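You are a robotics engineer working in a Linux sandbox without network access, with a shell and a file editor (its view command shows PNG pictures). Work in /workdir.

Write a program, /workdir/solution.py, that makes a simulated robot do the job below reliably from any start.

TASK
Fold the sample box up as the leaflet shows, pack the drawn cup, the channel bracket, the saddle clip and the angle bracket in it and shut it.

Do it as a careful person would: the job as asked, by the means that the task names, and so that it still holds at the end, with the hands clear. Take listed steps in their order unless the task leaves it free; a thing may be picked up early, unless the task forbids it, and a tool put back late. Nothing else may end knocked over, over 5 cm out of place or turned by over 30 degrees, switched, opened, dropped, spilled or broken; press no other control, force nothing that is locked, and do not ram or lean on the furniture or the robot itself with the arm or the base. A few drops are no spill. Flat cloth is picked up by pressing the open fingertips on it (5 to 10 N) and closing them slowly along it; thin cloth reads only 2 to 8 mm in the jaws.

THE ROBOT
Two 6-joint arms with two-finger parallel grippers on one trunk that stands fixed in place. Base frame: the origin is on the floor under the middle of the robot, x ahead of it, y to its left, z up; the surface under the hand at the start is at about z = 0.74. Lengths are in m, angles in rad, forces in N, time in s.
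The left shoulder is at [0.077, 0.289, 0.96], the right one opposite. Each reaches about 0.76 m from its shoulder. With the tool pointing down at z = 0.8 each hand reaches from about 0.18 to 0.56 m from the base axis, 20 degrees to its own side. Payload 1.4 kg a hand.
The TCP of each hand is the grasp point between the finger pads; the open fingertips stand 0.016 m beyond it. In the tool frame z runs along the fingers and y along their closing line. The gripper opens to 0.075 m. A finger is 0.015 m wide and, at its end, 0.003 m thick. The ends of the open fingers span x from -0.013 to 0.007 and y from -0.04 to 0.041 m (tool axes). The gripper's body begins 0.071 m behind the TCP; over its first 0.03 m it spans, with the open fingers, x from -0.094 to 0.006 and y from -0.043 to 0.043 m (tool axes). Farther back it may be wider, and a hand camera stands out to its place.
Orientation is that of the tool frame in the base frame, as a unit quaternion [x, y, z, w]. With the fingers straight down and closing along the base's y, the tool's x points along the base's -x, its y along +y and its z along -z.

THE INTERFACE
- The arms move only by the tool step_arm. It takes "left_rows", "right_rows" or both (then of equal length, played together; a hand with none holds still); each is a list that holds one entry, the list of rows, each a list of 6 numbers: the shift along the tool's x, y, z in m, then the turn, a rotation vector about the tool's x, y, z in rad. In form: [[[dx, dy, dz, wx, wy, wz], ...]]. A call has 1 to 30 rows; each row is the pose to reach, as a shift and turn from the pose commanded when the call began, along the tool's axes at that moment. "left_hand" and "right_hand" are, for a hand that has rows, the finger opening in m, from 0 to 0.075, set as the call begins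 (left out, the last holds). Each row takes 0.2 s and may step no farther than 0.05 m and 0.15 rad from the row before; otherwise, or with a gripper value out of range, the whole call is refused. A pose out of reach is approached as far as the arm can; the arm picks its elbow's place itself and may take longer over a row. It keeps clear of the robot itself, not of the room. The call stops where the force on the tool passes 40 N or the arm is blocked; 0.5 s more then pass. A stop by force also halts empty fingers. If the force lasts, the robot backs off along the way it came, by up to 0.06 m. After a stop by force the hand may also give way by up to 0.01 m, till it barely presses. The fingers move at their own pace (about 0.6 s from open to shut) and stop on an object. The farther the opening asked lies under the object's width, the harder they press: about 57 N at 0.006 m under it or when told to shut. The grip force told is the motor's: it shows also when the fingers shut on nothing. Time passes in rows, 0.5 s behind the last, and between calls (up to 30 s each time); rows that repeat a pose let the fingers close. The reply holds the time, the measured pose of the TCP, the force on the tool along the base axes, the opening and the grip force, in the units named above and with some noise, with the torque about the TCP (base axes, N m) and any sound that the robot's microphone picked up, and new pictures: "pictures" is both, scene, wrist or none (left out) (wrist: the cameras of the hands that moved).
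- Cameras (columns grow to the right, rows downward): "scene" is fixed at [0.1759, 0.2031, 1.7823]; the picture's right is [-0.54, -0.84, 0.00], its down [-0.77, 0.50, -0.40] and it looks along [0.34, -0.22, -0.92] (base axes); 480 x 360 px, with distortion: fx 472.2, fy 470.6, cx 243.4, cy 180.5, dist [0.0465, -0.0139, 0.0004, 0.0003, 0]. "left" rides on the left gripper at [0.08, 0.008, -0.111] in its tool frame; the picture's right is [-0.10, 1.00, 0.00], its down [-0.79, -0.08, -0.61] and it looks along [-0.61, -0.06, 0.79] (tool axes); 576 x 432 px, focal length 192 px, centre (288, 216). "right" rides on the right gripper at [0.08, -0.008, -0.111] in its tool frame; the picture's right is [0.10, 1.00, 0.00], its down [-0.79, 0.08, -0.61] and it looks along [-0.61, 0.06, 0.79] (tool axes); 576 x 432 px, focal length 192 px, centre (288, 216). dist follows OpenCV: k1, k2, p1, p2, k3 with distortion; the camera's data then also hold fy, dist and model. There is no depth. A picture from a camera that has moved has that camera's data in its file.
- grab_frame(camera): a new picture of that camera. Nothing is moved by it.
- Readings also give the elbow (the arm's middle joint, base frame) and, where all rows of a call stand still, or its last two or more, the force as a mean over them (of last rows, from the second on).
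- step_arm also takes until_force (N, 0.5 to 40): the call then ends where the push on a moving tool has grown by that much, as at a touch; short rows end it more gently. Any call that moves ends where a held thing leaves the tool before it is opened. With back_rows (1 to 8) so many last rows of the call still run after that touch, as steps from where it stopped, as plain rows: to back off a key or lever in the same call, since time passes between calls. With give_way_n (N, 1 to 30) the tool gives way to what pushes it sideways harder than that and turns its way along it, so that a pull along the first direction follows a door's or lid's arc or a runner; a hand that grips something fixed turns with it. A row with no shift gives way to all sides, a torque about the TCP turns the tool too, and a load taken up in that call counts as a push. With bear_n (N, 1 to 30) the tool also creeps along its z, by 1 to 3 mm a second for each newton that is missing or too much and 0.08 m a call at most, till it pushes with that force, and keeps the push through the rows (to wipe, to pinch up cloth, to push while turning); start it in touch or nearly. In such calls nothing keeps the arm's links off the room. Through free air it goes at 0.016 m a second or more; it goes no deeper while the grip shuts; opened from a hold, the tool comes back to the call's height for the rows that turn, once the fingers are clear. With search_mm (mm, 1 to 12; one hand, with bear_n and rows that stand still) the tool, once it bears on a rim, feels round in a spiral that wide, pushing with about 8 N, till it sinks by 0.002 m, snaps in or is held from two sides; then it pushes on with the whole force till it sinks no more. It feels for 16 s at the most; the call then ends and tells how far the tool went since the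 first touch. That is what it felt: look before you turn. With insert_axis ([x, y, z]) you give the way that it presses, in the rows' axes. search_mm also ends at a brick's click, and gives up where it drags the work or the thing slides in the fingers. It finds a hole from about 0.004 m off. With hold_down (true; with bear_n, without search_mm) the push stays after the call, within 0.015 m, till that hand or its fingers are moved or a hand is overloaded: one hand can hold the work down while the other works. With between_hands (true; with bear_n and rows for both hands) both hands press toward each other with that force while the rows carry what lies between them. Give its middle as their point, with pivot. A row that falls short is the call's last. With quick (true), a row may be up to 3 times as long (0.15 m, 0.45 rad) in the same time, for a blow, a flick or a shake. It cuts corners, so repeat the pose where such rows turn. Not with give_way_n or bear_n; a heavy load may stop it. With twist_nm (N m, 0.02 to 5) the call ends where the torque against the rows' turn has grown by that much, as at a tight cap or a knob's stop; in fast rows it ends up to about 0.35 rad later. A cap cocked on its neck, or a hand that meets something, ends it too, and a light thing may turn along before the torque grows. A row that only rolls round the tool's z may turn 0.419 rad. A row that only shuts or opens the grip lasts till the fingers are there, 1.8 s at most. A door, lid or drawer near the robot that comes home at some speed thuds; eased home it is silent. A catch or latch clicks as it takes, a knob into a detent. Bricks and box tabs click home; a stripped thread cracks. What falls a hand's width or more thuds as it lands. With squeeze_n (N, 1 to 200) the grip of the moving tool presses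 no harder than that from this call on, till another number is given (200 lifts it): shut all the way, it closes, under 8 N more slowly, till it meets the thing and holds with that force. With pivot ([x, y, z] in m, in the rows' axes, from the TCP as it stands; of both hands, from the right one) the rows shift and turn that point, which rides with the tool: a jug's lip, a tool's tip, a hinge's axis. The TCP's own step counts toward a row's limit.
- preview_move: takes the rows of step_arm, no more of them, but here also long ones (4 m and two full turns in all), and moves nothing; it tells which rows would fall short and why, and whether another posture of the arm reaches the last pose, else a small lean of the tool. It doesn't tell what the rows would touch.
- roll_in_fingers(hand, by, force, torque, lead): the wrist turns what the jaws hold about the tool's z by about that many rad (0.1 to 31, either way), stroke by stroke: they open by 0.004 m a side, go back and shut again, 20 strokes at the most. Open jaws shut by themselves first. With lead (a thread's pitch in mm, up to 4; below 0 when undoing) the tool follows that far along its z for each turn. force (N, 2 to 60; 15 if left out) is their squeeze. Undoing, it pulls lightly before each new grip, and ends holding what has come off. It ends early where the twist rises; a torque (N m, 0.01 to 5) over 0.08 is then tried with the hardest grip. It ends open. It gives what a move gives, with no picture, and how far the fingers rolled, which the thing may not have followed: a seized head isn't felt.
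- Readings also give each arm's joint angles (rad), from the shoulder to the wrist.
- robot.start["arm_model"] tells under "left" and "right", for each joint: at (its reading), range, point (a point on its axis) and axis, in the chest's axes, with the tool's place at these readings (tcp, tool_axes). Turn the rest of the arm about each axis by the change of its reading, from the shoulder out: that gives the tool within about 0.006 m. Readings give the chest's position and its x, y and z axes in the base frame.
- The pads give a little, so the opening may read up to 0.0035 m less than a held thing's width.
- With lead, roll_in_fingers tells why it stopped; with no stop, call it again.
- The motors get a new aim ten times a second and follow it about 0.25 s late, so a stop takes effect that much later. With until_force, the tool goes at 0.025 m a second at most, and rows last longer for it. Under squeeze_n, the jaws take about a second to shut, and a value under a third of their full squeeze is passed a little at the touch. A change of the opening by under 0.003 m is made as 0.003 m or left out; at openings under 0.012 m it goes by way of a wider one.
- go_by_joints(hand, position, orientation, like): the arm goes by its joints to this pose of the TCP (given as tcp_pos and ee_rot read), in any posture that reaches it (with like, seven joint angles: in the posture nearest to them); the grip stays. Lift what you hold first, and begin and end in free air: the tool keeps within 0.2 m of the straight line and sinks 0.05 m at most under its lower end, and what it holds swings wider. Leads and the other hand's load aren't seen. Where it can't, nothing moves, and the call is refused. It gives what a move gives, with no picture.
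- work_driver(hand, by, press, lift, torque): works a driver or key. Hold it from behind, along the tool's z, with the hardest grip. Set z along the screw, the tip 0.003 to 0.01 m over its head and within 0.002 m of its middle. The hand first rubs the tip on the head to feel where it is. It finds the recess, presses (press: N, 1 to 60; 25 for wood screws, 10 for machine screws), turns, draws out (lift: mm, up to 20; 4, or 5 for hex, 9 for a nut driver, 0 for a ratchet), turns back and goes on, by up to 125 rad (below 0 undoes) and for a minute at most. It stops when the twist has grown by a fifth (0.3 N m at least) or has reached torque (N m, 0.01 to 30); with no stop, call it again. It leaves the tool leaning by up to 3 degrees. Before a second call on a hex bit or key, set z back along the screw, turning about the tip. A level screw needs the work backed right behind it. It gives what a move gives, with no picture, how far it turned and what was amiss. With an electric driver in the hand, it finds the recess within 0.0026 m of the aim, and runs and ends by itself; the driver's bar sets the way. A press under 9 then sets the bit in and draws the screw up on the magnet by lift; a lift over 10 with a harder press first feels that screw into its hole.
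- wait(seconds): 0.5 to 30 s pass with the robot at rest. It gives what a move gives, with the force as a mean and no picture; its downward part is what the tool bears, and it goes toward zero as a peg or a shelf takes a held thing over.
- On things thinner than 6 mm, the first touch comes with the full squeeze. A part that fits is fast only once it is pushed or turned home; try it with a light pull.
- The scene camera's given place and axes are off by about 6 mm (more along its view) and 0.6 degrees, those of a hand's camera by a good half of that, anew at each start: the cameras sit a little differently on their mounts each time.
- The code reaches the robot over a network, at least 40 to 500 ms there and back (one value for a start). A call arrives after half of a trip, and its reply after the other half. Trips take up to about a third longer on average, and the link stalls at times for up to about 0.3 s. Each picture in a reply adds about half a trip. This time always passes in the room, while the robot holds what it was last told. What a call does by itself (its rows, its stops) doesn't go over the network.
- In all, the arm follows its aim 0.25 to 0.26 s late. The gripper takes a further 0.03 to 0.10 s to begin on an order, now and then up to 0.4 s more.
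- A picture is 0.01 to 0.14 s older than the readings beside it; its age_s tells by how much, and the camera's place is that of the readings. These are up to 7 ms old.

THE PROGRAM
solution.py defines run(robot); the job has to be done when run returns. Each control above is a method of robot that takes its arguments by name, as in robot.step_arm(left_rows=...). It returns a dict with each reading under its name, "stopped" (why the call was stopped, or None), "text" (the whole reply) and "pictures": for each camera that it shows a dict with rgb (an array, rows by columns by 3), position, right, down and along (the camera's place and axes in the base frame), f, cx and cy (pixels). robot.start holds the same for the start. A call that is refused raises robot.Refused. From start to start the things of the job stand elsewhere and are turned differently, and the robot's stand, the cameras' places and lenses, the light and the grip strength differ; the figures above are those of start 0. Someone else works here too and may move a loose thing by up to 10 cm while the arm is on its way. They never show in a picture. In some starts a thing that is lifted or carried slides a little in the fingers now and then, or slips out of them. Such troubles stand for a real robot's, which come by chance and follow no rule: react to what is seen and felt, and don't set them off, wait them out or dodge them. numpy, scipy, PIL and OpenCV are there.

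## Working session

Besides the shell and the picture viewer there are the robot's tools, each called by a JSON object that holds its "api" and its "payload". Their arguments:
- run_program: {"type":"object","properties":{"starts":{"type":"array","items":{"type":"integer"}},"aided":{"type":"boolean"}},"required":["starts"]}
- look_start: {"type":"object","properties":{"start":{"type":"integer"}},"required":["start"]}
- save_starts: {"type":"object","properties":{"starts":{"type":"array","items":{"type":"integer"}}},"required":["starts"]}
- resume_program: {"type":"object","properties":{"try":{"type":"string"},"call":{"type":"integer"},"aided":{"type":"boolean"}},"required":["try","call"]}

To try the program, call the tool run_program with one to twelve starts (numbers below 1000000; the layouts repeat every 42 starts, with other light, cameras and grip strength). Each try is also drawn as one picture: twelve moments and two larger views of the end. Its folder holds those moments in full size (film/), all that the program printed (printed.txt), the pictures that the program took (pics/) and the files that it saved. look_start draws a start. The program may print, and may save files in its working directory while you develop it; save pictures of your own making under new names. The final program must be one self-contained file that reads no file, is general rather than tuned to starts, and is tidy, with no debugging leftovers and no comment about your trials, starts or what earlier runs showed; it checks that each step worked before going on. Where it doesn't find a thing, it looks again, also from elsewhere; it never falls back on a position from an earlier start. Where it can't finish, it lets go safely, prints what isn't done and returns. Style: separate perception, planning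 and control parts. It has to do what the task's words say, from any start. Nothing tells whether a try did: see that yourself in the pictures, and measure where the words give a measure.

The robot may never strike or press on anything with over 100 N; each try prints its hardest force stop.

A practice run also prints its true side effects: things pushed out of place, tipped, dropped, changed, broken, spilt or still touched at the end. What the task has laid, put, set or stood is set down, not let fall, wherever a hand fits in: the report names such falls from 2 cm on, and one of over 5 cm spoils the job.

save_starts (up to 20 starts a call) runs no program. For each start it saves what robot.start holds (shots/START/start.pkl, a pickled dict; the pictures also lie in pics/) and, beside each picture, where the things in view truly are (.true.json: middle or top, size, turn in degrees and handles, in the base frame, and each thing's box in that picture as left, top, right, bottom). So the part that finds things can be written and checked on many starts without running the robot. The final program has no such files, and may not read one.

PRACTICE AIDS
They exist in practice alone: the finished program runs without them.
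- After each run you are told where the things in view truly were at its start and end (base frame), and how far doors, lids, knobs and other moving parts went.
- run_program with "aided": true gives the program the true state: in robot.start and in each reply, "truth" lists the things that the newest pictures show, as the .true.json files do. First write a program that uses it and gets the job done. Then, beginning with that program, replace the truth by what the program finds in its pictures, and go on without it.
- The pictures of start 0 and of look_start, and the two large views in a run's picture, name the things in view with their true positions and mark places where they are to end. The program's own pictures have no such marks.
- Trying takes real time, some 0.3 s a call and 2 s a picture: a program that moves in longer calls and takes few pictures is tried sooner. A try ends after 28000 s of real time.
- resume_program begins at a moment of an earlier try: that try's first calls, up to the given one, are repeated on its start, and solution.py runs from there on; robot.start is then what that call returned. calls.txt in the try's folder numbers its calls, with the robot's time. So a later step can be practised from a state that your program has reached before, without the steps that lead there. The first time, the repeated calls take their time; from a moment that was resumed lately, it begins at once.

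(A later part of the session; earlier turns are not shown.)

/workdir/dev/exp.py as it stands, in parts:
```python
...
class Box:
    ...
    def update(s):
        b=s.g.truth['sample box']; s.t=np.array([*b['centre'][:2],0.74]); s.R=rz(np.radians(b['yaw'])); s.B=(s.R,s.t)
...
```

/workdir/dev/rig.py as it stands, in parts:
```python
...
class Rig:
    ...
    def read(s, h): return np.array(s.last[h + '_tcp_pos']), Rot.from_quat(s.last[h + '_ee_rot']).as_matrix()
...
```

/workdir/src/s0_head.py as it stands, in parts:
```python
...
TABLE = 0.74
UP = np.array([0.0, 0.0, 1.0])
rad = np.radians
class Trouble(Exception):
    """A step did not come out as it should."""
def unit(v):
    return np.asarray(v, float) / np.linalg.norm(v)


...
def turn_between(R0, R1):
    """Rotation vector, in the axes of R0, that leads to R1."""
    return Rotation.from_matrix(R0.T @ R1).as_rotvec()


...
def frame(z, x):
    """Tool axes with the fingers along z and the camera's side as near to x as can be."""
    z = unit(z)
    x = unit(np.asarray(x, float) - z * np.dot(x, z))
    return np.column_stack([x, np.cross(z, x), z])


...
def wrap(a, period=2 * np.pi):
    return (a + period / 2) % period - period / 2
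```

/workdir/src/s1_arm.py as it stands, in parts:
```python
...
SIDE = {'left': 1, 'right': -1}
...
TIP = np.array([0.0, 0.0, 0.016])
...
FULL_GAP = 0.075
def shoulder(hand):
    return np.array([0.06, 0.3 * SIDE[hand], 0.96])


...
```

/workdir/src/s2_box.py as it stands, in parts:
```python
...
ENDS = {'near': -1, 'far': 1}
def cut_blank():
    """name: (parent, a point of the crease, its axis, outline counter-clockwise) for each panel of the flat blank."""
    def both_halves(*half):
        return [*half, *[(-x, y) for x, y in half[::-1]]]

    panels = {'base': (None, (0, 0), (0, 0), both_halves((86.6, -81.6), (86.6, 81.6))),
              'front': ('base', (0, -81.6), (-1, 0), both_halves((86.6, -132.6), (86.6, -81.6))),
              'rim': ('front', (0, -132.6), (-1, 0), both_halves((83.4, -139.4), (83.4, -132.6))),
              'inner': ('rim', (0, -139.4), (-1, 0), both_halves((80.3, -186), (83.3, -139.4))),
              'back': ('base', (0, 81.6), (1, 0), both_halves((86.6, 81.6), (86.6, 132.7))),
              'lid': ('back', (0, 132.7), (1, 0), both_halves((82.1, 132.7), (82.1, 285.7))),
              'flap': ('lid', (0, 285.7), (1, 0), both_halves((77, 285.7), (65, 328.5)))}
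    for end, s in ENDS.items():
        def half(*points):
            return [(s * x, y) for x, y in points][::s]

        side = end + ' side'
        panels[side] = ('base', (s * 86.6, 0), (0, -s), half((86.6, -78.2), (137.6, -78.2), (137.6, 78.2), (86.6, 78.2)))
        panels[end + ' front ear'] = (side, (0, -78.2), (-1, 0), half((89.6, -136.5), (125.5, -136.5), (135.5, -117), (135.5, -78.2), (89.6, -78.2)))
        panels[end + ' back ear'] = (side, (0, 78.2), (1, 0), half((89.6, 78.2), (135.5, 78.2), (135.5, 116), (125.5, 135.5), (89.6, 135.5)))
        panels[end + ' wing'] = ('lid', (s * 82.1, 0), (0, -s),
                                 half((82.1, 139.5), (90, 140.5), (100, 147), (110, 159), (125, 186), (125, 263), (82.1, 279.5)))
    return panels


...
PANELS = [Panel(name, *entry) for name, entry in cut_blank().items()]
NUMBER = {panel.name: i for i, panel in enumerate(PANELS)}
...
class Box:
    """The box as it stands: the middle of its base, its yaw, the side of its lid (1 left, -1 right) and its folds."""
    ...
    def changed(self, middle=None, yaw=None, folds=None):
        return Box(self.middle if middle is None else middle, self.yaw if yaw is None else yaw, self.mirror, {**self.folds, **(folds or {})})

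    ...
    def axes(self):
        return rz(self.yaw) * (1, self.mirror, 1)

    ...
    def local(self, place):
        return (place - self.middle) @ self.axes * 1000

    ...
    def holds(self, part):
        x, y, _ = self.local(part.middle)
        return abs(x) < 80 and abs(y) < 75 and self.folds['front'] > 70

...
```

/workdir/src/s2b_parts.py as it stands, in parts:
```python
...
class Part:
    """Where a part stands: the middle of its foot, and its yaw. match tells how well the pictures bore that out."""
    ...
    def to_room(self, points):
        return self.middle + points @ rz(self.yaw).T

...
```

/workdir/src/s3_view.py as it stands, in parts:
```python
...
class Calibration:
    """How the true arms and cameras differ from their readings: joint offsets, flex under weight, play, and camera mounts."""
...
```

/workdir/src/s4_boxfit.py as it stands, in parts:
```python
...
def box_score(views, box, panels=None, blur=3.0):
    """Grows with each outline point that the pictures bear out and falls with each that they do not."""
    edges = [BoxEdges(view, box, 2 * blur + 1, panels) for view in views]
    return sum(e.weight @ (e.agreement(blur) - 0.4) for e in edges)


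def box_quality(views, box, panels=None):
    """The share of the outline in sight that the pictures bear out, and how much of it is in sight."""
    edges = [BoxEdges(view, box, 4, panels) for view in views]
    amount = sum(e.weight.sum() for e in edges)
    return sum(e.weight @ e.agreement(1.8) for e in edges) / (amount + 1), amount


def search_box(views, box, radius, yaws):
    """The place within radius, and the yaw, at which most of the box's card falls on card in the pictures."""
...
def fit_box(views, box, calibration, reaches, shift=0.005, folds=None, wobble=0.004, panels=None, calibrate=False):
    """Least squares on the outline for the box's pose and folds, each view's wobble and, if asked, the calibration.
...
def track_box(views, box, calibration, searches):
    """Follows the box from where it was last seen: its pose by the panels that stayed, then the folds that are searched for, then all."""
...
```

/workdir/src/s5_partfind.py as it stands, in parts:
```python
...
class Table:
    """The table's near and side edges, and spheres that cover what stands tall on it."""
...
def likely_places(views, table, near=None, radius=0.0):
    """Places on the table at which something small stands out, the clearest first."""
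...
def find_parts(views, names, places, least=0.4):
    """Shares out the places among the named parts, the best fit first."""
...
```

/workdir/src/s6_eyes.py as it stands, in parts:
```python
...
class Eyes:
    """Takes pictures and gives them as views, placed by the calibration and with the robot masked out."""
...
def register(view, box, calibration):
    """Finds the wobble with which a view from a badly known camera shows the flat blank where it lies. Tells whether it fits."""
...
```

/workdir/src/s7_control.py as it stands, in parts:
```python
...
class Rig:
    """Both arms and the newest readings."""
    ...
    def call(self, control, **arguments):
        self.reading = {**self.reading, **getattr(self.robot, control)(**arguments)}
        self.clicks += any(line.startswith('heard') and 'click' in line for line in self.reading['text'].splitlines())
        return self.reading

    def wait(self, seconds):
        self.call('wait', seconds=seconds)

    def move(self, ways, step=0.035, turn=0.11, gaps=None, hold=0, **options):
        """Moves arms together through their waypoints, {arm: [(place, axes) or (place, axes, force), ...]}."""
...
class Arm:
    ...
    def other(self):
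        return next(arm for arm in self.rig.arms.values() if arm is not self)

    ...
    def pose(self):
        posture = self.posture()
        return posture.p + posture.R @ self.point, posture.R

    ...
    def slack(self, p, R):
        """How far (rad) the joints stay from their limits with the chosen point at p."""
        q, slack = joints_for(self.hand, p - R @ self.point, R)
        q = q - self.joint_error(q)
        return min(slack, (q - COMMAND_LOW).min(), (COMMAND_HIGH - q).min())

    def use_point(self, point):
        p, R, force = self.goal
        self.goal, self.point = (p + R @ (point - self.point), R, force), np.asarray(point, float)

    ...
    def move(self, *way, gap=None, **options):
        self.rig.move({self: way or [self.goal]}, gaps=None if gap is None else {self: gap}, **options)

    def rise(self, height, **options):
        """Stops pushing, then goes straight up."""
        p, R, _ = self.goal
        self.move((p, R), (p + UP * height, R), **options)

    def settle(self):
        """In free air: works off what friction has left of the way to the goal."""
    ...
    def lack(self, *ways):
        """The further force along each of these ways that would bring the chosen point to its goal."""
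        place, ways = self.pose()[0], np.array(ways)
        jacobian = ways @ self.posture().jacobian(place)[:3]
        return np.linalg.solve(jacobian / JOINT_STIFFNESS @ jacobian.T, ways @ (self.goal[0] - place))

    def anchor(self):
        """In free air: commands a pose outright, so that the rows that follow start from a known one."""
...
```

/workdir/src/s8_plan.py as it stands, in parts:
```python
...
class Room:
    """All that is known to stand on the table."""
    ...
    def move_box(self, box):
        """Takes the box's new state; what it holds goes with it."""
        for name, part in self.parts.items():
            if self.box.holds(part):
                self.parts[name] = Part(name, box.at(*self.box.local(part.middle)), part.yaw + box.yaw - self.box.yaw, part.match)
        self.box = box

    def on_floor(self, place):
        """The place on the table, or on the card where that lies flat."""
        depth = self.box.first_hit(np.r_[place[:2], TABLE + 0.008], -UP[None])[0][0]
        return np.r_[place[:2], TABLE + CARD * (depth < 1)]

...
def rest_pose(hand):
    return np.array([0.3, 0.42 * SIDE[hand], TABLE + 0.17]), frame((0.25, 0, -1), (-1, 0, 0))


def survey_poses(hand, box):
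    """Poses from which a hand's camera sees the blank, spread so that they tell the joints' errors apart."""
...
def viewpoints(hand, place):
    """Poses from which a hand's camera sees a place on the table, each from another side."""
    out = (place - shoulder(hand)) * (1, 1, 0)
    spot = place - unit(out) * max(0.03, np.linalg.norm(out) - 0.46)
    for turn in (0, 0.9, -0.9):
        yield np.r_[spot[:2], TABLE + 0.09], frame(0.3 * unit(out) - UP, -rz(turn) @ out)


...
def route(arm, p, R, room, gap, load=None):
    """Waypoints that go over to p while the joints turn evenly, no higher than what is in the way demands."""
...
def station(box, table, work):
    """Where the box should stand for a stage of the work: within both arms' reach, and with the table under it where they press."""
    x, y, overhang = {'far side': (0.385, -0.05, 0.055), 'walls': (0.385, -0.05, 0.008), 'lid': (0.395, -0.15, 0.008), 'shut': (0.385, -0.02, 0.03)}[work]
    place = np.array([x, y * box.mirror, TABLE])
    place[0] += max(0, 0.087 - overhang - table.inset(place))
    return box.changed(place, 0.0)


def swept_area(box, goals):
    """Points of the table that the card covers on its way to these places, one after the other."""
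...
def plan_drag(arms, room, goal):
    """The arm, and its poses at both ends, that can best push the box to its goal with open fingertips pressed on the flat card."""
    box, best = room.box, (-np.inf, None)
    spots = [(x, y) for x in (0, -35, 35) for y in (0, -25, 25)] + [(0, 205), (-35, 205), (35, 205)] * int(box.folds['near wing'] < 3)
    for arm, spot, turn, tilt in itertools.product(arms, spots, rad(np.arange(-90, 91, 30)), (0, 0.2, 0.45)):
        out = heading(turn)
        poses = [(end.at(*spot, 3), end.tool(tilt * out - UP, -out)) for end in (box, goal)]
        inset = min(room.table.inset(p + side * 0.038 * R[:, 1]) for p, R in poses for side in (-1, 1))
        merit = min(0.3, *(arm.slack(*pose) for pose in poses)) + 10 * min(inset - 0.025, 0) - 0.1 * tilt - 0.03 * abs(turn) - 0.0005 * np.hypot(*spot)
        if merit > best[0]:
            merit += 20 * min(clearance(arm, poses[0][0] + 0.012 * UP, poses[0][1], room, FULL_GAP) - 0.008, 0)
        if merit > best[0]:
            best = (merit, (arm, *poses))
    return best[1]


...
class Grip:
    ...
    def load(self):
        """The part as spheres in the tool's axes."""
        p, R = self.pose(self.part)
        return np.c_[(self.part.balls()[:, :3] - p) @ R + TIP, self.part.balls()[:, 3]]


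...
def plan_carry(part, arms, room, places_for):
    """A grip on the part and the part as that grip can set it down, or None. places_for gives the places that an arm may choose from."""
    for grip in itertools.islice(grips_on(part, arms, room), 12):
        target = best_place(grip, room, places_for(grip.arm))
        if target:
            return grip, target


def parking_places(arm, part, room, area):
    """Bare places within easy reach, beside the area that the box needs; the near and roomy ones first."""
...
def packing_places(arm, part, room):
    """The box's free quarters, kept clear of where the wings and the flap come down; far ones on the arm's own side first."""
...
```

```bash
cd /workdir; python3 - <<'E'
p='src/s7_control.py'; s=open(p).read()
a=s.index("        self.reading = {**self.reading"); b=s.index("        return self.reading")
s=s[:a]+'''        reply = getattr(self.robot, control)(**arguments)
        self.clicks += str(reply.get('heard')).count('click')
        self.reading = {**self.reading, **reply}
'''+s[b:]
open(p,'w').write(s)
E
cat > src/s9a_moves.py <<'E'
# ======================================================================================== control: moves on card and parts

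class Crease:
    """A crease as a hand works on it: a point of it, the way out over the flat panel, and the way along it to the hand's camera."""
    SITES = {'inner': ((-12, -139.4), (0, -1), (-1, 0), 46.6, 0), 'front': ((-5, -81.6), (0, -1), (-1, 0), 51, 0),
             'back': ((-15, 81.6), (0, 1), (-1, 0), 51.1, 12), 'flap': ((-12, 285.7), (0, 1), (-1, 0), 42.8, 0)}
    for end, s in ENDS.items():
        SITES.update({end + ' side': ((s * 86.6, -55), (s, 0), (0, -1), 51, 10), end + ' wing': ((s * 82.1, 243), (s, 0), (0, 1), 42.9, 10),
                      end + ' front ear': ((s * 86.6, -78.2), (s, 0), (0, -1), 51, 0), end + ' back ear': ((s * 86.6, 78.2), (s, 0), (0, 1), 51, 0)})

    def __init__(self, box, name):
        origin, outward, along, self.length, self.lean = self.SITES[name]
        self.origin, self.outward, self.along = box.at(*origin, 1.5), box.way(*outward, 0), box.way(*along, 0)

    def way(self, angle):
        return self.outward * np.cos(rad(angle)) + UP * np.sin(rad(angle))

    def at(self, reach, angle=0, height=0):
        return self.origin + (self.way(angle) * reach + UP * height) / 1000

    def tool(self, tilt):
        return frame(-self.way(90 + tilt) * np.cos(rad(self.lean)) - self.along * np.sin(rad(self.lean)), self.along)

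    def fingertip(self, gap, outer):
        """The lowest corner of the finger on the panel's side of the hand, or of the other one."""
        return np.array([0.004 * (self.lean > 0), np.sign(self.tool(0)[:, 1] @ self.outward) * (gap if outer else -gap) / 2, TIP[2]])

    def beyond(self, wall, bend, reach):
        """A place on the outer face of the panel that follows this crease's wall, when the two are bent against each other."""
        return self.at(self.length, wall) + (reach * self.way(wall + bend) + 1.5 * self.way(wall + bend - 90)) / 1000

    def on_inner(self, wall, bend, reach):
        """The same for the inner wall, which follows the front wall by way of the rim."""
        return self.beyond(wall, bend, reach) + 0.0068 * self.way(wall + bend / 2)


def press(arm, p, R, force):
    """Comes down on a place and bears on it."""
    arm.move((p + 0.01 * UP, R))
    arm.settle()
    arm.move((p, R), (p, R, force), step=0.008, hold=1)


def drag(arm, start, end):
    """Presses the open fingertips on the card and takes it along."""
    down, pull = -8 * UP, 3 * unit(end[0] - start[0])
    press(arm, *start, down)
    arm.move((*start, down + pull), (*end, down + pull), step=0.015, turn=0.05)
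    for _ in range(4):
        if np.linalg.norm((arm.pose()[0] - end[0])[:2]) < 0.003:
            break
        pull = pull + np.r_[np.clip(0.7 * arm.lack((1, 0, 0), (0, 1, 0)), -3, 3), 0]
        arm.move((*end, down + pull), hold=1)
    arm.move((*end, down), end, (end[0] + 0.075 * UP, end[1]))


def stroke(arm, crease, angle, behind, squeeze):
    """One fingertip holds the card down behind the crease; the other hooks the flat panel's cut edge, and the hand tips it up."""
    gap = min(FULL_GAP, (crease.length + behind + 7) / 1000)
    p, level, tipped, force = crease.at(-behind, 0, 1.5), crease.tool(-2), crease.tool(angle), -24 * UP
    arm.use_point(crease.fingertip(gap, outer=False))
    arm.move((p + 0.03 * UP, level), gap=gap)
    press(arm, p, level, force)
    arm.move(gap=0.02, squeeze_n=squeeze, hold=4)
    arm.point = crease.fingertip(arm.opening, outer=False)
    arm.move((p, tipped, force), turn=0.05, hold=10)
    arm.move((p, tipped), (p + 0.007 * UP, tipped), gap=gap, hold=1)
    arm.rise(0.04)


def push_over(arm, crease, start, top):
    """Gets a fingertip under a raised panel's edge and pushes it far past upright, so that it springs back to about upright."""
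    gap, R, length = 0.07, crease.tool(0), crease.length
    height = length * np.sin(rad(start))

    def tip(angle):
        depth = np.clip(height - 4, 0 if angle < 60 else 10, 14)
        return (crease.at(length, angle, -depth) if angle < 90 else crease.at(length - depth, angle)) + 0.0015 * crease.way(angle - 90)

    arm.use_point(crease.fingertip(gap, outer=True))
    arm.move((crease.at(length + 6, 0, 15 + height), R), gap=gap, squeeze_n=200)
    arm.move((tip(start) + 0.006 * crease.outward, R), step=0.01)
    arm.settle()
    onward = inward = 0.0
    for i, angle in enumerate([start, *np.arange(start + 10, top - 8, 12), top, top, top]):
        onward += (0, 2.5, 0.5, 0.5)[i] if i < 4 else 0
        inward = np.interp(angle, (30, 60), (8, 4)) if angle < 60 else inward
        arm.move((tip(angle), R, onward * crease.way(angle + 90) - inward * crease.way(angle)), step=0.006)
        more = arm.lack(crease.way(angle + 90), -crease.way(angle)) if angle >= 55 else (arm.lack(crease.way(angle + 90))[0] * (i > 0), 0)
        onward, inward = np.clip(onward + 0.8 * more[0], 0, 14), np.clip(inward + 0.8 * more[1], -8, 10)
    arm.rig.wait(6)
    arm.move(*[(tip(angle) + 0.006 * crease.way(angle - 90), R) for angle in np.arange(top, 65, -12)], step=0.012)
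    arm.rise(0.03)


def ear_pose(box, name, angle, side=88, height=0, turn=None):
    """The pose for pinching an ear from above. The hand is turned to suit the ear's fold, or else by turn."""
    crease, s = Crease(box, name), ENDS[name.split()[0]]

    def way(fold):
        return crease.along * np.cos(rad(fold)) + crease.way(side + 90) * np.sin(rad(fold))

    return crease.at(30 + height, side) + way(angle) * (0.0315 + 0.0035 * s), frame(-crease.way(side), s * way(angle if turn is None else turn))


def ear_range(arm, box, name):
    """The first and the last fold at which the wrist can follow an ear."""
    within = [angle for angle in range(int(max(0, box.folds[name])), 151, 2) if arm.slack(*ear_pose(box, name, angle)) > 0.02]
    if len(within) < 10:
        raise Trouble(f'the {name} is out of reach')
    return within[0], within[-1]


def turn_ear(arm, box, name):
    """Pinches an ear and turns it far in, so that it springs back to about square."""
    now, side = box.folds[name], box.folds[name.split()[0] + ' side']
    first, last = ear_range(arm, box, name)
    arm.move(ear_pose(box, name, now, side, 35, first), gap=0.04, squeeze_n=200)
    arm.move(ear_pose(box, name, now, side, 0, first), step=0.015)
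    arm.move(ear_pose(box, name, first, side), gap=0.0, hold=3)
    arm.move(*[ear_pose(box, name, angle) for angle in np.linspace(first, last, 21)], turn=0.14)
    arm.rig.wait(5)
    arm.move(*[ear_pose(box, name, angle) for angle in np.linspace(last, 95, 8)], turn=0.14)
    arm.move(gap=0.024, hold=1)
    arm.move(ear_pose(box, name, 95, height=45))


class FrontLift:
    """Lifts the front wall by the inner wall's edge with the outer fingertip. Folds are (wall, bend of the inner wall against it)."""
    GAP, TILT = 0.06, -10

    def __init__(self, arm, box, depth):
        self.arm, self.crease = arm, Crease(box, 'front')
        self.R, self.start = self.crease.tool(self.TILT), (box.folds['front'], box.folds['rim'] + box.folds['inner'])
        self.depth = min(depth, self.edge(*self.start)[2] - TABLE - 0.0015)

    def edge(self, wall, bend):
        return self.crease.on_inner(wall, bend, 46.6)

    def tip(self, wall, bend):
        if wall + bend < 90 + self.TILT:
            return self.edge(wall, bend) - self.depth * self.crease.way(90 + self.TILT)
        return self.crease.on_inner(wall, bend, 46.6 - 1000 * self.depth)

    def lift(self, *stages):
        arm, crease, way = self.arm, self.crease, [np.array(self.start)]
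        arm.use_point(crease.fingertip(self.GAP, outer=True))
        arm.move((self.edge(*self.start) + 0.012 * crease.outward + 0.025 * UP, self.R), gap=self.GAP, squeeze_n=200)
        arm.move((self.tip(*self.start) + 0.007 * crease.outward, self.R), step=0.01)
        arm.settle()
        for stage in stages:
            way += list(np.linspace(way[-1], stage, 2 + int(abs(sum(stage) - sum(way[-1])) / 16))[1:])
        onward = inward = 0.0
        for i, folds in enumerate(way + way[-1:]):
            low = sum(folds) < 45
            out = unit(self.edge(*folds) - crease.origin) if low else crease.way(sum(folds))
            ahead = np.cross(np.cross(crease.outward, UP), out)
            onward, inward = onward + 1.2 * (i == 1), 4.5 if low else inward
            arm.move((self.tip(*folds), self.R, onward * ahead - inward * out), step=0.006)
            more = (arm.lack(ahead)[0] * (i > 0), 0) if low else arm.lack(ahead, -out)
            onward, inward = np.clip(onward + 0.8 * more[0], 0, 9), np.clip(inward + 0.8 * more[1], -6, 8)

    def begin(self):
        """A first lift, after which the edge stands high enough for a deeper hold."""
        self.lift((35, 35))
        self.arm.rig.wait(3)
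        self.arm.move(*[(self.tip(angle, angle) + 0.008 * self.crease.way(2 * angle - 90), self.R) for angle in np.linspace(35, 16, 6)], step=0.015)
        self.arm.move((self.arm.goal[0] + 0.04 * UP + 0.02 * self.crease.outward, self.R))

    def crease_rim(self):
        """Stands the wall up, then bends the inner wall over with a push close to the rim, so that the wall's top crease gives too."""
        self.lift((55, 25), (88, 22))
        arm, crease, top = self.arm, self.crease, self.crease.at(51, 90)
        force, aim = 3.0, None
        for _ in range(12):
            lever = arm.pose()[0] - top
            now = np.degrees(np.arctan2(-lever @ crease.outward, lever[2]))
            if now > 88:
                break
            if aim is not None:
                force = np.clip(force + (2 if now < aim - 12 else 0.7 if now < aim - 6 else -0.7 if now > aim + 3 else 0), 0, 16)
            aim = min(max(now, 0) + 18, 95)
            arm.move((top + 0.019 * crease.way(90 + aim), self.R, force * crease.way(171 + aim)), step=0.006, hold=1)
        arm.rig.wait(3)
        arm.move(*[(arm.goal[0] + up * UP + out * crease.outward, self.R) for up, out in ((0.01, 0), (0.03, 0.02), (0.05, 0.07))], step=0.012)


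def roll_over(arm, box):
    """The inner fingertip pushes the inner wall over and down while the outer one backs the front wall; then both pinch them flat."""
    crease, wall, bend = Crease(box, 'front'), box.folds['front'], box.folds['rim'] + box.folds['inner']
    leant, upright = crease.tool(-12), crease.tool(0)
    arm.use_point(crease.fingertip(0.036, outer=False))
    p = crease.on_inner(wall, bend, 24) + 0.015 * crease.way(wall + bend - 90)
    arm.move((p + 0.03 * UP, leant), (p, leant), gap=0.036, squeeze_n=200, step=0.015)
    arm.move(*[(crease.on_inner(*folds, 24), leant) for folds in ((wall, bend), (wall / 2 + 45, bend + 10), (90, max(bend + 20, 75)))], step=0.008)
    arm.use_point(crease.fingertip(0.036, outer=True))
    force = 2.0
    for height, gap in ((56, None), (48, None), (40, None), (32, None), (24, None), (24, None), (20, 0.026), (20, 0.016)):
        arm.point = crease.fingertip(gap or 0.036, outer=True)
        arm.move((crease.at(1.5, 0, height), upright, -force * UP - crease.outward), gap=gap, step=0.005, hold=2 if gap else 0)
        force = np.clip(force + 0.8 * arm.lack(-UP)[0], 0, 22)
    arm.use_point(TIP)
    p = crease.at(-3.4, 0, 18)
    arm.move((p, upright, -force * UP), gap=0.0, hold=6)
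    arm.move((p, upright, -15 * UP), hold=3)
    arm.move((p, upright), gap=0.03, hold=1)
    arm.rise(0.07)


def press_rim(arm, box):
    """Pushes the rim down, harder and harder, until the tabs click."""
    p, R, clicks = box.at(0, -77.5, 54), box.tool((0, 0, -1), (-1, 0, 0)), arm.rig.clicks
    arm.move((p + 0.03 * UP, R), gap=0.0, squeeze_n=200, hold=1)
    press(arm, p, R, -10 * UP)
    for force in (18, 25, 30):
        arm.move((p, R, -force * UP), hold=5)
        if arm.rig.clicks > clicks + 1:
            break
    arm.rise(0.04)


def wing_pose(box, angle, back=0):
    """The pose for pinching the near wing while the lid and the back wall stand at this angle."""
    crease = Crease(box, 'back')
    R = frame(-crease.way(90 + 0.2 * angle), crease.way(0.2 * angle))
    return crease.at(128, angle) + 0.063 * crease.along + 0.028 * crease.way(angle + 90) - R[:, 2] * back / 1000, R


def lift_by_wing(arm, box):
    """Swings the lid up by its wing, which turns between the fingers, so that it stays raised."""
    start = lid_slope(box)
    arm.move(wing_pose(box, start, 40), gap=0.035, squeeze_n=12)
    arm.move(wing_pose(box, start), step=0.015)
    arm.move(gap=0.0, hold=6)
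    arm.move(*[wing_pose(box, angle) for angle in np.linspace(start, 82, 13)], step=0.02)
    arm.rig.wait(5)
    arm.move(*[wing_pose(box, angle) for angle in np.linspace(82, 45, 6)], step=0.02)
    arm.move(gap=0.03, squeeze_n=200, hold=2)
    arm.move(wing_pose(box, 45, 85))


def lid_slope(box):
    """How steeply the lid's far edge stands over the back wall's foot."""
    return box.folds['back'] + 0.75 * box.folds['lid']


def sweep_pose(box, wall, bend):
    """The pose in which the outer fingertip bears on the lid from behind."""
    crease = Crease(box, 'back')
    if wall + bend < 85:
        return crease.beyond(wall, bend, 153) + 0.001 * crease.outward - 0.016 * crease.way(85), crease.tool(-5)
    return crease.beyond(wall, bend, 137), crease.tool(-5)


def sweep_folds(box, last):
    """The back wall's and the lid's folds on the way up from how they stand now."""
    start = np.array([box.folds['back'], box.folds['lid']])
    return [*np.linspace(start, (90, 0), 2 + int(max(90 - sum(start), 0) / 13)), *np.linspace((90, 0), (90, last), 4)[1:]]


def sweep(arm, box, last):
    """Pushes the lid up from behind until the back wall stands and the lid leans in by the last angle."""
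    crease, folds = Crease(box, 'back'), sweep_folds(box, last)
    p, R = sweep_pose(box, *folds[0])
    arm.move((p + 0.016 * crease.outward + 0.04 * UP, R), (p + 0.012 * crease.outward - 0.005 * UP, R), step=0.015)
    for wall, bend in folds:
        arm.move((*sweep_pose(box, wall, bend), crease.way(wall + bend + 90) - 2 * crease.way(wall + bend) * (wall + bend < 50)), step=0.012, hold=1)


def ease_back(arm, box, last):
    """After a sweep: lets the lid and the back wall spring back against the fingertip, and lifts off."""
    outward = Crease(box, 'back').outward
    poses = [sweep_pose(box, *folds) for folds in ((90, last), (90, 0), (70, 8), (50, 8), (40, 6))]
    arm.move(*[(p + 0.008 * outward, R) for p, R in poses], step=0.015)
    arm.move((arm.goal[0] + 0.015 * outward + 0.04 * UP, arm.goal[1]), (arm.goal[0] + 0.015 * outward + 0.1 * UP, arm.goal[1]))


def straddle_pose(box, bend):
    """The open hand across the hinge: the outer fingertip backs the back wall, the other one lies on the lid and keeps it at this fold."""
    wall, lid = np.array([83.6, 38.6]), np.array([-np.sin(rad(bend)), np.cos(rad(bend))])
    hinge = np.array([81.6, 52.6]) + 1.5 * lid[::-1] * (1, -1) - wall
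    across = hinge + lid * (np.sqrt((hinge @ lid) ** 2 - hinge @ hinge + 70 ** 2) - hinge @ lid)
    return box.at(0, *wall), box.tool((0, -across[1], across[0]), (-1, 0, 0))


def straddle(arm, box):
    """After a sweep: slides the hand down to the hinge without letting the lid go."""
    p, R = straddle_pose(box, 50)
    arm.move((arm.goal[0], R))
    arm.move(*[(p + box.way(0, back, up), R) for back, up in ((0.012, 0.022), (0.014, 0), (0.002, 0))], step=0.015)
    arm.move((*straddle_pose(box, 62), -2 * UP), turn=0.06)


def tuck_pose(box, bend, reach, tilt, force=(0, 0, 0), height=0):
    """A place on the lid for the front hand's inner fingertip, with the force to push with."""
    crease = Crease(box, 'back')
    return crease.beyond(90, bend, reach) + height / 1000 * UP, crease.tool(tilt), box.way(*force)


def tuck_in(arm, backing, box):
    """One fingertip presses the lid down while the other bends the flap in, until the flap has entered; then the lid goes flat."""
    crease, p, R = Crease(box, 'back'), *straddle_pose(box, 42)
    arm.move(tuck_pose(box, 52, 138, 0), tuck_pose(box, 60, 138, 0, (0, 0, -0.5)), tuck_pose(box, 66, 136, 0, (0, 0, -1)), step=0.012)
    for bend, reach, tilt, pull, down in ((66, 116, 0, 0.5, 1), (66, 100, 0, 2, 1.5), (66, 87, 0, 4, 2), (71, 87, 4, 4, 2), (76, 87, 8, 4, 2.5), (80, 87, 11, 3, 2.5)):
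        arm.rig.move({arm: [tuck_pose(box, bend, reach, tilt, (0, pull, -down))], backing: [(p, R, box.way(0, -0.9 * pull, 0))]}, step=0.008, hold=1)
    arm.point = crease.fingertip(FULL_GAP, outer=True)
    arm.rig.move({arm: [tuck_pose(box, 80, 88, 8, (0, 0, -2.5))], backing: [(p, R)]}, gaps={arm: FULL_GAP}, hold=2)
    arm.move(tuck_pose(box, 84, 90, 0, (0, 0, -3)), tuck_pose(box, 90, 90, -8, (0, 0, -4)), hold=2)
    arm.move(tuck_pose(box, 90, 92, -8, height=20), tuck_pose(box, 90, 108, 0, height=65), step=0.015)
    backing.move((p + box.way(0, 0.05, 0.05), R), (p + box.way(0, 0.1, 0.1), R))


def take(grip):
    """Closes on a part and lifts it just clear. Tells whether the fingers hold something of its width."""
    arm = grip.arm
    arm.move(grip.pose(grip.part, 0.026), gap=grip.gap)
    arm.settle()
    arm.move(grip.pose(grip.part), step=0.01)
    arm.settle()
    arm.move(gap=0.0, squeeze_n=30, hold=7)
    if not -0.005 < arm.opening - grip.width < 0.005:
        arm.move(gap=grip.gap, hold=2)
        arm.rise(0.04)
        return False
    arm.move(grip.pose(grip.part, 0.012), step=0.008)
    return True


def set_down(grip, target):
    """Lowers the held part until it stands, lets go and rises."""
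    arm = grip.arm
    press(arm, *grip.pose(target), -1.5 * UP)
    arm.move(grip.pose(target), gap=grip.width + 0.011, hold=3)
    arm.move(grip.pose(target, 0.025), step=0.01)


E
cat > src/s9b_job.py <<'E'
# ======================================================================================== the job

# Where a closed hand holds the box down: place, the fingers' way, the camera's side and the force, all in the box's axes.
HOLDS = {'base from behind': ((-13, 42, 3), (0.27, -0.85, -1), (-1, 0.13, 0), (0, 0, -28)),
         'base from the front': ((-13, 10, 3), (0.27, 0.85, -1), (-1, -0.13, 0), (0, 0, -25)),
         'lid': ((-13, 150, 3), (0.27, 0.85, -1), (-1, -0.13, 0), (0, 0, -25)),
         'lid further out': ((-13, 166, 3), (0.27, 0.85, -1), (-1, -0.13, 0), (0, 0, -25)),
         'rim': ((0, -76, 54), (0.1, 0.6, -1), (-1, 0, 0), (0, 0, -20)),
         'rim, leaning back': ((35, -76, 55), (0.2, 1.2, -1), (-1, 0, 0), (0, 5, -20))}
FRONT_FOLDS = {('front',): np.arange(0, 97, 6), ('rim', 'inner'): np.arange(0, 97, 6)}
LID_FOLDS = {('back',): np.arange(0, 97, 6), ('lid',): np.arange(-6, 97, 6)}


class Job:
    """The steps. Each first looks how things stand, does what is left to do, and ends only when it has seen the result."""

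    def __init__(self, robot):
        self.calibration = Calibration()
        self.rig = Rig(robot, self.calibration)
        self.eyes, self.room, self.arms = Eyes(self.rig), Room(), list(self.rig.arms.values())
        self.holds, self.packed = {}, set()

    def steps(self):
        return [('find the blank and the parts', self.survey), ('make room', self.make_room),
                ('fold up the sides', self.fold_sides), ('turn in the front ears', self.fold_front_ears),
                ('roll and lock the front wall', self.fold_front), ('turn in the back ears', self.fold_back_ears),
                ('fold the wings and the flap', self.fold_lid_edges), ('raise the back wall', self.raise_back),
                ('pack the parts', self.pack), ('shut the lid', self.shut)]

    def work(self):
        steps = self.steps()
        while steps and self.attempt(*steps[0]):
            steps.pop(0)
        self.let_go()
        print('Not done: ' + ', '.join(title for title, _ in steps) + '.' if steps else 'The box is folded, packed and shut.')

    def attempt(self, title, step):
        for _ in range(4):
            try:
                step()
                return True
            except (Trouble, self.rig.robot.Refused) as trouble:
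                print(f'Trying to {title}: {trouble}')
                self.let_go()
        return False

    @property
    def box(self):
        return self.room.box

    @property
    def lid_arm(self):
        return self.rig.arms['left' if self.box.mirror > 0 else 'right']

    @property
    def front_arm(self):
        return self.lid_arm.other

    # ---- moving about

    def travel(self, arm, p, R, gap=None, point=TIP, load=None):
        if self.holds.pop(arm.hand, None):
            arm.rise(0.02)
        arm.use_point(point)
        arm.wobble = np.zeros(6)
        arm.move(*route(arm, p, R, self.room, arm.opening if gap is None else max(arm.opening, gap), load), gap=gap)

    def rest(self, *arms):
        for arm in arms:
            p, R = rest_pose(arm.hand)
            if np.linalg.norm(arm.goal[0] - p) > 0.001:
                self.travel(arm, p, R)

    def let_go(self):
        """Opens the fingers a little, backs both hands off the work and takes them aside."""
        self.holds.clear()
        for _ in range(3):
            try:
                for arm in sorted(self.arms, key=lambda arm: -arm.goal[0][2]):
                    arm.use_point(TIP)
                    p, R = arm.pose()
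                    arm.move((p, R), gap=min(FULL_GAP, arm.opening + 0.01), squeeze_n=200, hold=2)
                    arm.move((p + np.clip(TABLE + 0.2 - p[2], 0, 0.07) * unit(UP - R[:, 2]), R), step=0.015)
                for arm in sorted(self.arms, key=lambda arm: -SIDE[arm.hand] * arm.goal[0][1]):
                    self.rest(arm)
                    arm.anchor()
                return
            except (Stopped, self.rig.robot.Refused):
                continue

    def hold(self, arm, name):
        """Holds the box down with this arm, having taken the other one aside."""
        place, z, x, force = HOLDS[name]
        if self.holds.get(arm.hand) == name:
            return
        self.rest(arm.other)
        self.approach(arm, lambda box: (box.at(*place) + 0.04 * UP, box.tool(z, x)), gap=0.0)
        arm.move(gap=0.0, squeeze_n=200)
        press(arm, self.box.at(*place), self.box.tool(z, x), self.box.way(*force))
        self.holds[arm.hand] = name

    # ---- looking at the box

    def look(self, arm, *searches):
        """Updates the box, and the arm's place against it, from that arm's camera; from all cameras if the box has been moved."""
        views = [self.eyes.view(arm.hand)]
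        box = track_box(views, self.box, self.calibration, searches)
        quality, amount = box_quality(views, box)
        if quality < 0.65 or amount < 25:
            views += [self.eyes.view('scene'), self.eyes.view(arm.other.hand)]
            moved = search_box(views, box, 0.14, box.yaw + rad(np.arange(-45, 46, 3)))
            box = max((track_box(views, guess, self.calibration, searches) for guess in (self.box, moved)), key=lambda guess: box_score(views, guess))
            box = track_box(views, box, self.calibration, searches)
            if box_quality(views, box)[0] < 0.45:
                raise Trouble('the box does not look as it should')
        self.room.move_box(box)
        arm.wobble = views[0].wobble

    def approach(self, arm, pose_for, *searches, gap=None, point=TIP):
        """Goes to a pose that depends on the box and looks from there; follows if the box is elsewhere."""
        for _ in range(3):
            before = self.box
            self.travel(arm, *pose_for(before), gap, point)
            self.look(arm, *searches)
            if np.linalg.norm(self.box.middle - before.middle) < 0.015:
                return
            if self.holds:
                raise Trouble('the box has slipped')
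        raise Trouble('the box does not stay in its place')

    def survey(self):
        """Finds the blank, calibrates arms and cameras on it, and maps the table and the parts."""
        for arm in sorted(self.arms, key=lambda arm: -SIDE[arm.hand] * arm.goal[0][1]):
            self.rest(arm)
            arm.anchor()
        self.calibration.values[:] = 0
        views = [self.eyes.view(camera) for camera in ('scene', *SIDE)]
        box = search_box(views, Box((0.42, 0), 0, 1), 0.3, rad(np.arange(-180, 180, 5)))
        if np.cos(box.yaw) < 0:
            box = Box(box.middle, wrap(box.yaw + np.pi), -1)
        kept = []
        for arm in self.arms:
            for p, R in survey_poses(arm.hand, box):
                if arm.slack(p, R) > -0.1:
                    self.travel(arm, p, R)
                    views.append(self.eyes.view(arm.hand))
                    if register(views[-1], box, self.calibration):
                        kept.append(views[-1])
                        box = fit_box(kept, box, self.calibration, (3, 3), shift=0.03, wobble=0.002, calibrate=True)
            self.rest(arm)
        views.append(self.eyes.view('scene'))
        kept += [view for view in (views[0], views[-1]) if register(view, box, self.calibration)]
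        if min(sum(view.camera == hand for view in kept) for hand in SIDE) < 5:
            raise Trouble('the blank is not seen well enough')
        box = fit_box(kept, box, self.calibration, (3, 3, 3), shift=0.03, wobble=0.002, calibrate=True)
        if max(abs(view.wobble).max() for view in kept) > 0.012:
            raise Trouble('the blank has moved while it was measured')
        for view in views:
            self.calibration.place(view)
        table = Table(views, box)
        self.room.table, self.room.box = table, box
        self.room.parts = find_parts(views, SHAPES, likely_places(views, table))

    def bring_box(self, work):
        """Drags the box to the station for a stage of the work, unless it is there."""
        for _ in range(5):
            goal = station(self.box, self.room.table, work)
            if np.linalg.norm(goal.middle - self.box.middle) < 0.009 and abs(self.box.yaw) < rad(3):
                return
            arm, start, _ = plan_drag(self.arms, self.room, goal)
            self.rest(arm.other)
            self.travel(arm, start[0] + 0.075 * UP, start[1], FULL_GAP)
            self.look(arm)
            _, here, end = plan_drag([arm], self.room, goal)
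            self.travel(arm, here[0] + 0.03 * UP, here[1])
            drag(arm, here, end)
            self.room.move_box(goal.changed(folds=self.box.folds))
            self.look(arm)
        raise Trouble('the box does not come to its place')

    # ---- parts

    def note_parts(self, views, near=None):
        """Updates the parts that the views show, near a place or anywhere. Gives their names."""
        places = [self.room.on_floor(place) for place in likely_places(views, self.room.table, near, 0.13)]
        known = self.room.parts
        names = [name for name in SHAPES if near is None or name not in known or np.linalg.norm(known[name].middle - near) < 0.2]
        found = find_parts(views, names, places, 0.45)
        known.update(found)
        return set(found)

    def search_parts(self):
        """Looks over the whole table for parts."""
        views = []
        for arm in self.arms:
            self.rest(arm.other)
            for x, y in ((0.35, 0.45), (0.6, 0.45), (0.6, 0.2), (0.38, 0.12)):
                self.travel(arm, *next(viewpoints(arm.hand, np.array([x, y * SIDE[arm.hand], TABLE]))))
                views.append(self.eyes.view(arm.hand))
        self.rest(*self.arms)
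        self.note_parts(views + [self.eyes.view('scene')])

    def locate(self, name):
        """Makes sure where a part is by a close look; searches the table if it is not about where it was."""
        for _ in range(3):
            if name in self.room.parts:
                place = self.room.parts[name].middle
                arm = min(self.arms, key=lambda arm: np.linalg.norm(place - shoulder(arm.hand)))
                self.rest(arm.other)
                for p, R in viewpoints(arm.hand, place):
                    self.travel(arm, p, R)
                    if name in self.note_parts([self.eyes.view(arm.hand)], place):
                        return
                del self.room.parts[name]
            self.search_parts()
        raise Trouble(f'the {name} is not to be found')

    def work_area(self):
        return swept_area(self.box, [station(self.box, self.room.table, work) for work in ('far side', 'walls', 'lid', 'shut')])

    def park_places(self, name):
        area = self.work_area()
        return lambda arm: parking_places(arm, self.room.parts[name], self.room, area)

    def carry(self, name, places_for):
        """Takes a part to one of some places. Tells whether there was a way; the room then has the part where it was last seen."""
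        for _ in range(5):
            plan = plan_carry(self.room.parts[name], self.arms, self.room, places_for)
            if plan is None:
                return False
            grip, target = plan
            arm, (p, R) = grip.arm, grip.pose(grip.part, 0.035)
            if np.linalg.norm(arm.goal[0] - p) < 0.02 and np.linalg.norm(turn_between(arm.goal[1], R)) < 0.35 and _ > 0:
                break
            self.rest(arm.other)
            self.travel(arm, p, R, grip.gap)
            if name not in self.note_parts([self.eyes.view(arm.hand)], grip.part.middle):
                self.locate(name)
        if not take(grip):
            self.locate(name)
            return True
        del self.room.parts[name]
        try:
            self.travel(arm, *grip.pose(target, 0.02), load=grip.load())
            set_down(grip, target)
        except Stopped:
            self.room.parts[name] = Part(name, self.room.on_floor(arm.pose()[0]), 0)
            raise
        self.room.parts[name] = target
        self.travel(arm, *grip.pose(target, 0.07))
        if name not in self.note_parts([self.eyes.view(arm.hand)], target.middle):
            self.locate(name)
        return True

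    def in_the_way(self, part):
        """Whether a part lies where the box has to go, or too far off to be taken from above."""
        far = min(np.linalg.norm((part.middle - shoulder(hand))[:2]) for hand in SIDE) > 0.48
        return far or np.linalg.norm(self.work_area() - part.middle[:2], axis=1).min() < 0.052

    def make_room(self):
        for name in SHAPES:
            if name not in self.room.parts or self.room.parts[name].match < 0.55:
                self.locate(name)
        for _ in range(12):
            waiting = sorted(filter(self.in_the_way, self.room.parts.values()), key=lambda part: part.middle[0])
            if not waiting:
                return
            if not any(self.carry(part.name, self.park_places(part.name)) for part in waiting):
                break
        raise Trouble('a part cannot be moved aside')

    def pack(self):
        self.rest(*self.arms)
        for name in sorted(SHAPES, key=lambda name: name not in self.room.parts):
            for _ in range(6):
                if name not in self.room.parts:
                    self.locate(name)
                if well_packed(self.box, self.room.parts[name]):
                    break
                if not (self.carry(name, lambda arm: packing_places(arm, self.room.parts[name], self.room)) or self.carry(name, self.park_places(name))):
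                    raise Trouble(f'there is no grip on the {name}')
            else:
                raise Trouble(f'the {name} does not get into the box')

    # ---- folds

    def fold_up(self, arm, name, enough, top, behind):
        """Folds a side, a wing or the flap up from the table until it stays at the given fold at least."""
        ears = [{(other,): np.arange(-60, 100, 8)} for other in NUMBER if PANELS[NUMBER[other]].parent == name]
        strokes = 0
        for _ in range(9):
            self.approach(arm, lambda box: (Crease(box, name).at(20, 0, 75), Crease(box, name).tool(0)), {(name,): np.arange(0, 125, 4)}, *ears)
            angle = self.box.folds[name]
            if angle >= enough:
                return
            if angle < 9:
                stroke(arm, Crease(self.box, name), 15 if strokes == 0 else 20 + 2 * min(strokes, 3), behind, 16)
                strokes += 1
            else:
                top = min(top + (angle > 50) * (4 + enough - angle), 172)
                push_over(arm, Crease(self.box, name), angle, top)
        raise Trouble(f'the {name} does not stay up')

    def fold_sides(self):
        for name, work in (('far side', 'far side'), ('near side', 'walls')):
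            if self.box.folds[name] < 80:
                self.bring_box(work)
                self.hold(self.lid_arm, 'base from behind')
                self.fold_up(self.front_arm, name, 84, 162, 16)

    def fold_ear(self, arm, name):
        side = name.split()[0] + ' side'
        for _ in range(4):
            self.approach(arm, lambda box: ear_pose(box, name, 45, height=55, turn=ear_range(arm, box.changed(folds={name: 0}), name)[0] + 30),
                          {(side,): np.arange(66, 110, 4)}, {(name,): np.arange(-60, 125, 6)}, gap=0.04)
            if self.box.folds[name] > 72:
                return
            turn_ear(arm, self.box, name)
        raise Trouble(f'the {name} does not stay in')

    def fold_front_ears(self):
        self.bring_box('walls')
        self.hold(self.lid_arm, 'base from behind')
        for end in ENDS:
            self.fold_ear(self.front_arm, end + ' front ear')

    def fold_front(self):
        arm, clicks, pressed = self.front_arm, self.rig.clicks, 0
        self.bring_box('walls')
        self.hold(self.lid_arm, 'base from behind')
        for _ in range(12):
            self.approach(arm, lambda box: (box.at(-8, -135 + 0.5 * box.folds['front'], 75 + 0.4 * box.folds['front']), Crease(box, 'front').tool(0)), FRONT_FOLDS)
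            wall, bend = self.box.folds['front'], self.box.folds['rim'] + self.box.folds['inner']
            if wall > 78 and bend > 150:
                self.room.box = self.box.changed(folds={'front': 90, 'rim': 90, 'inner': 90})
                if self.rig.clicks > clicks + 1 or pressed > 1:
                    return
                press_rim(arm, self.box)
                pressed += 1
            elif wall > 35 and bend > 35:
                roll_over(arm, self.box)
            elif wall + bend > 22 and wall > 7:
                FrontLift(arm, self.box, 0.032).crease_rim()
            elif 2 * wall + bend > 10:
                FrontLift(arm, self.box, 0.014).begin()
            else:
                stroke(arm, Crease(self.box, 'inner'), 24 if bend < 3 else 30, 20, 11)
        raise Trouble('the front wall does not lock')

    def fold_back_ears(self):
        self.bring_box('walls')
        self.hold(self.front_arm, 'rim')
        for end in ENDS:
            self.fold_ear(self.lid_arm, end + ' back ear')

    def fold_lid_edges(self):
        self.bring_box('lid')
        for name, holder, enough, top in (('far wing', 'lid', 93, 165), ('near wing', 'lid', 93, 165), ('flap', 'lid further out', 58, 122)):
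            self.hold(self.front_arm, holder)
            self.fold_up(self.lid_arm, name, enough, top, 20)

    def sweep_lid(self, last):
        """Raises the lid, first by its wing if it lies too low for a finger, and leaves the hand bearing on it."""
        arm = self.lid_arm
        for _ in range(3):
            self.approach(arm, lambda box: wing_pose(box, lid_slope(box), 85), LID_FOLDS, gap=0.035)
            if lid_slope(self.box) > 17:
                p, R = sweep_pose(self.box, *sweep_folds(self.box, last)[0])
                self.travel(arm, p + self.box.way(0, 0.018, 0.06), R, 0.07, Crease(self.box, 'back').fingertip(0.07, outer=True))
                sweep(arm, self.box, last)
                return
            lift_by_wing(arm, self.box)
            self.room.box = self.box.changed(folds={'back': 25, 'lid': 8})
        raise Trouble('the lid does not come up')

    def raise_back(self):
        self.bring_box('shut')
        self.hold(self.front_arm, 'base from the front')
        self.sweep_lid(20)
        self.rig.wait(6)
        ease_back(self.lid_arm, self.box, 20)
        self.look(self.lid_arm, LID_FOLDS)
        if self.box.folds['back'] < 20:
            raise Trouble('the back wall does not stay raised')

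    def shut(self):
        arm, backing = self.front_arm, self.lid_arm
        self.hold(arm, 'rim, leaning back')
        self.sweep_lid(46)
        self.room.box = self.box.changed(folds={'back': 88, 'lid': 46})
        self.look(backing, {('back',): np.arange(76, 95, 3), ('lid',): np.arange(30, 66, 3)})
        straddle(backing, self.box)
        self.room.box = self.box.changed(folds={'back': 90, 'lid': 55})
        point = Crease(self.box, 'back').fingertip(0.06, outer=True)
        self.holds.clear()
        arm.rise(0.02)
        self.approach(arm, lambda box: tuck_pose(box, 52, 138, 0, height=45)[:2], {('lid',): np.arange(36, 76, 3)}, gap=0.06, point=point)
        tuck_in(arm, backing, self.box)
        self.room.box = self.box.changed(folds={'back': 90, 'lid': 90, 'flap': 88, 'near wing': 92, 'far wing': 92})
        self.rest(backing)
        self.rig.wait(10)
        self.approach(arm, lambda box: (box.at(-60, -150, 130), box.tool((0, 0, -1), (-1, -0.6, 0))), LID_FOLDS)
        if min(self.box.folds['back'], self.box.folds['lid']) < 85:
            raise Trouble('the lid has not stayed shut')


def run(robot):
    Job(robot).work()
E
cat >> src/s8_plan.py <<'E'
def well_packed(box, part):
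    x, y, _ = box.local(part.to_room(part.shape.corners)).T
    return abs(x).max() < 73 and -62 < y.min() and y.max() < 72


E
```

```text
(no output)
```

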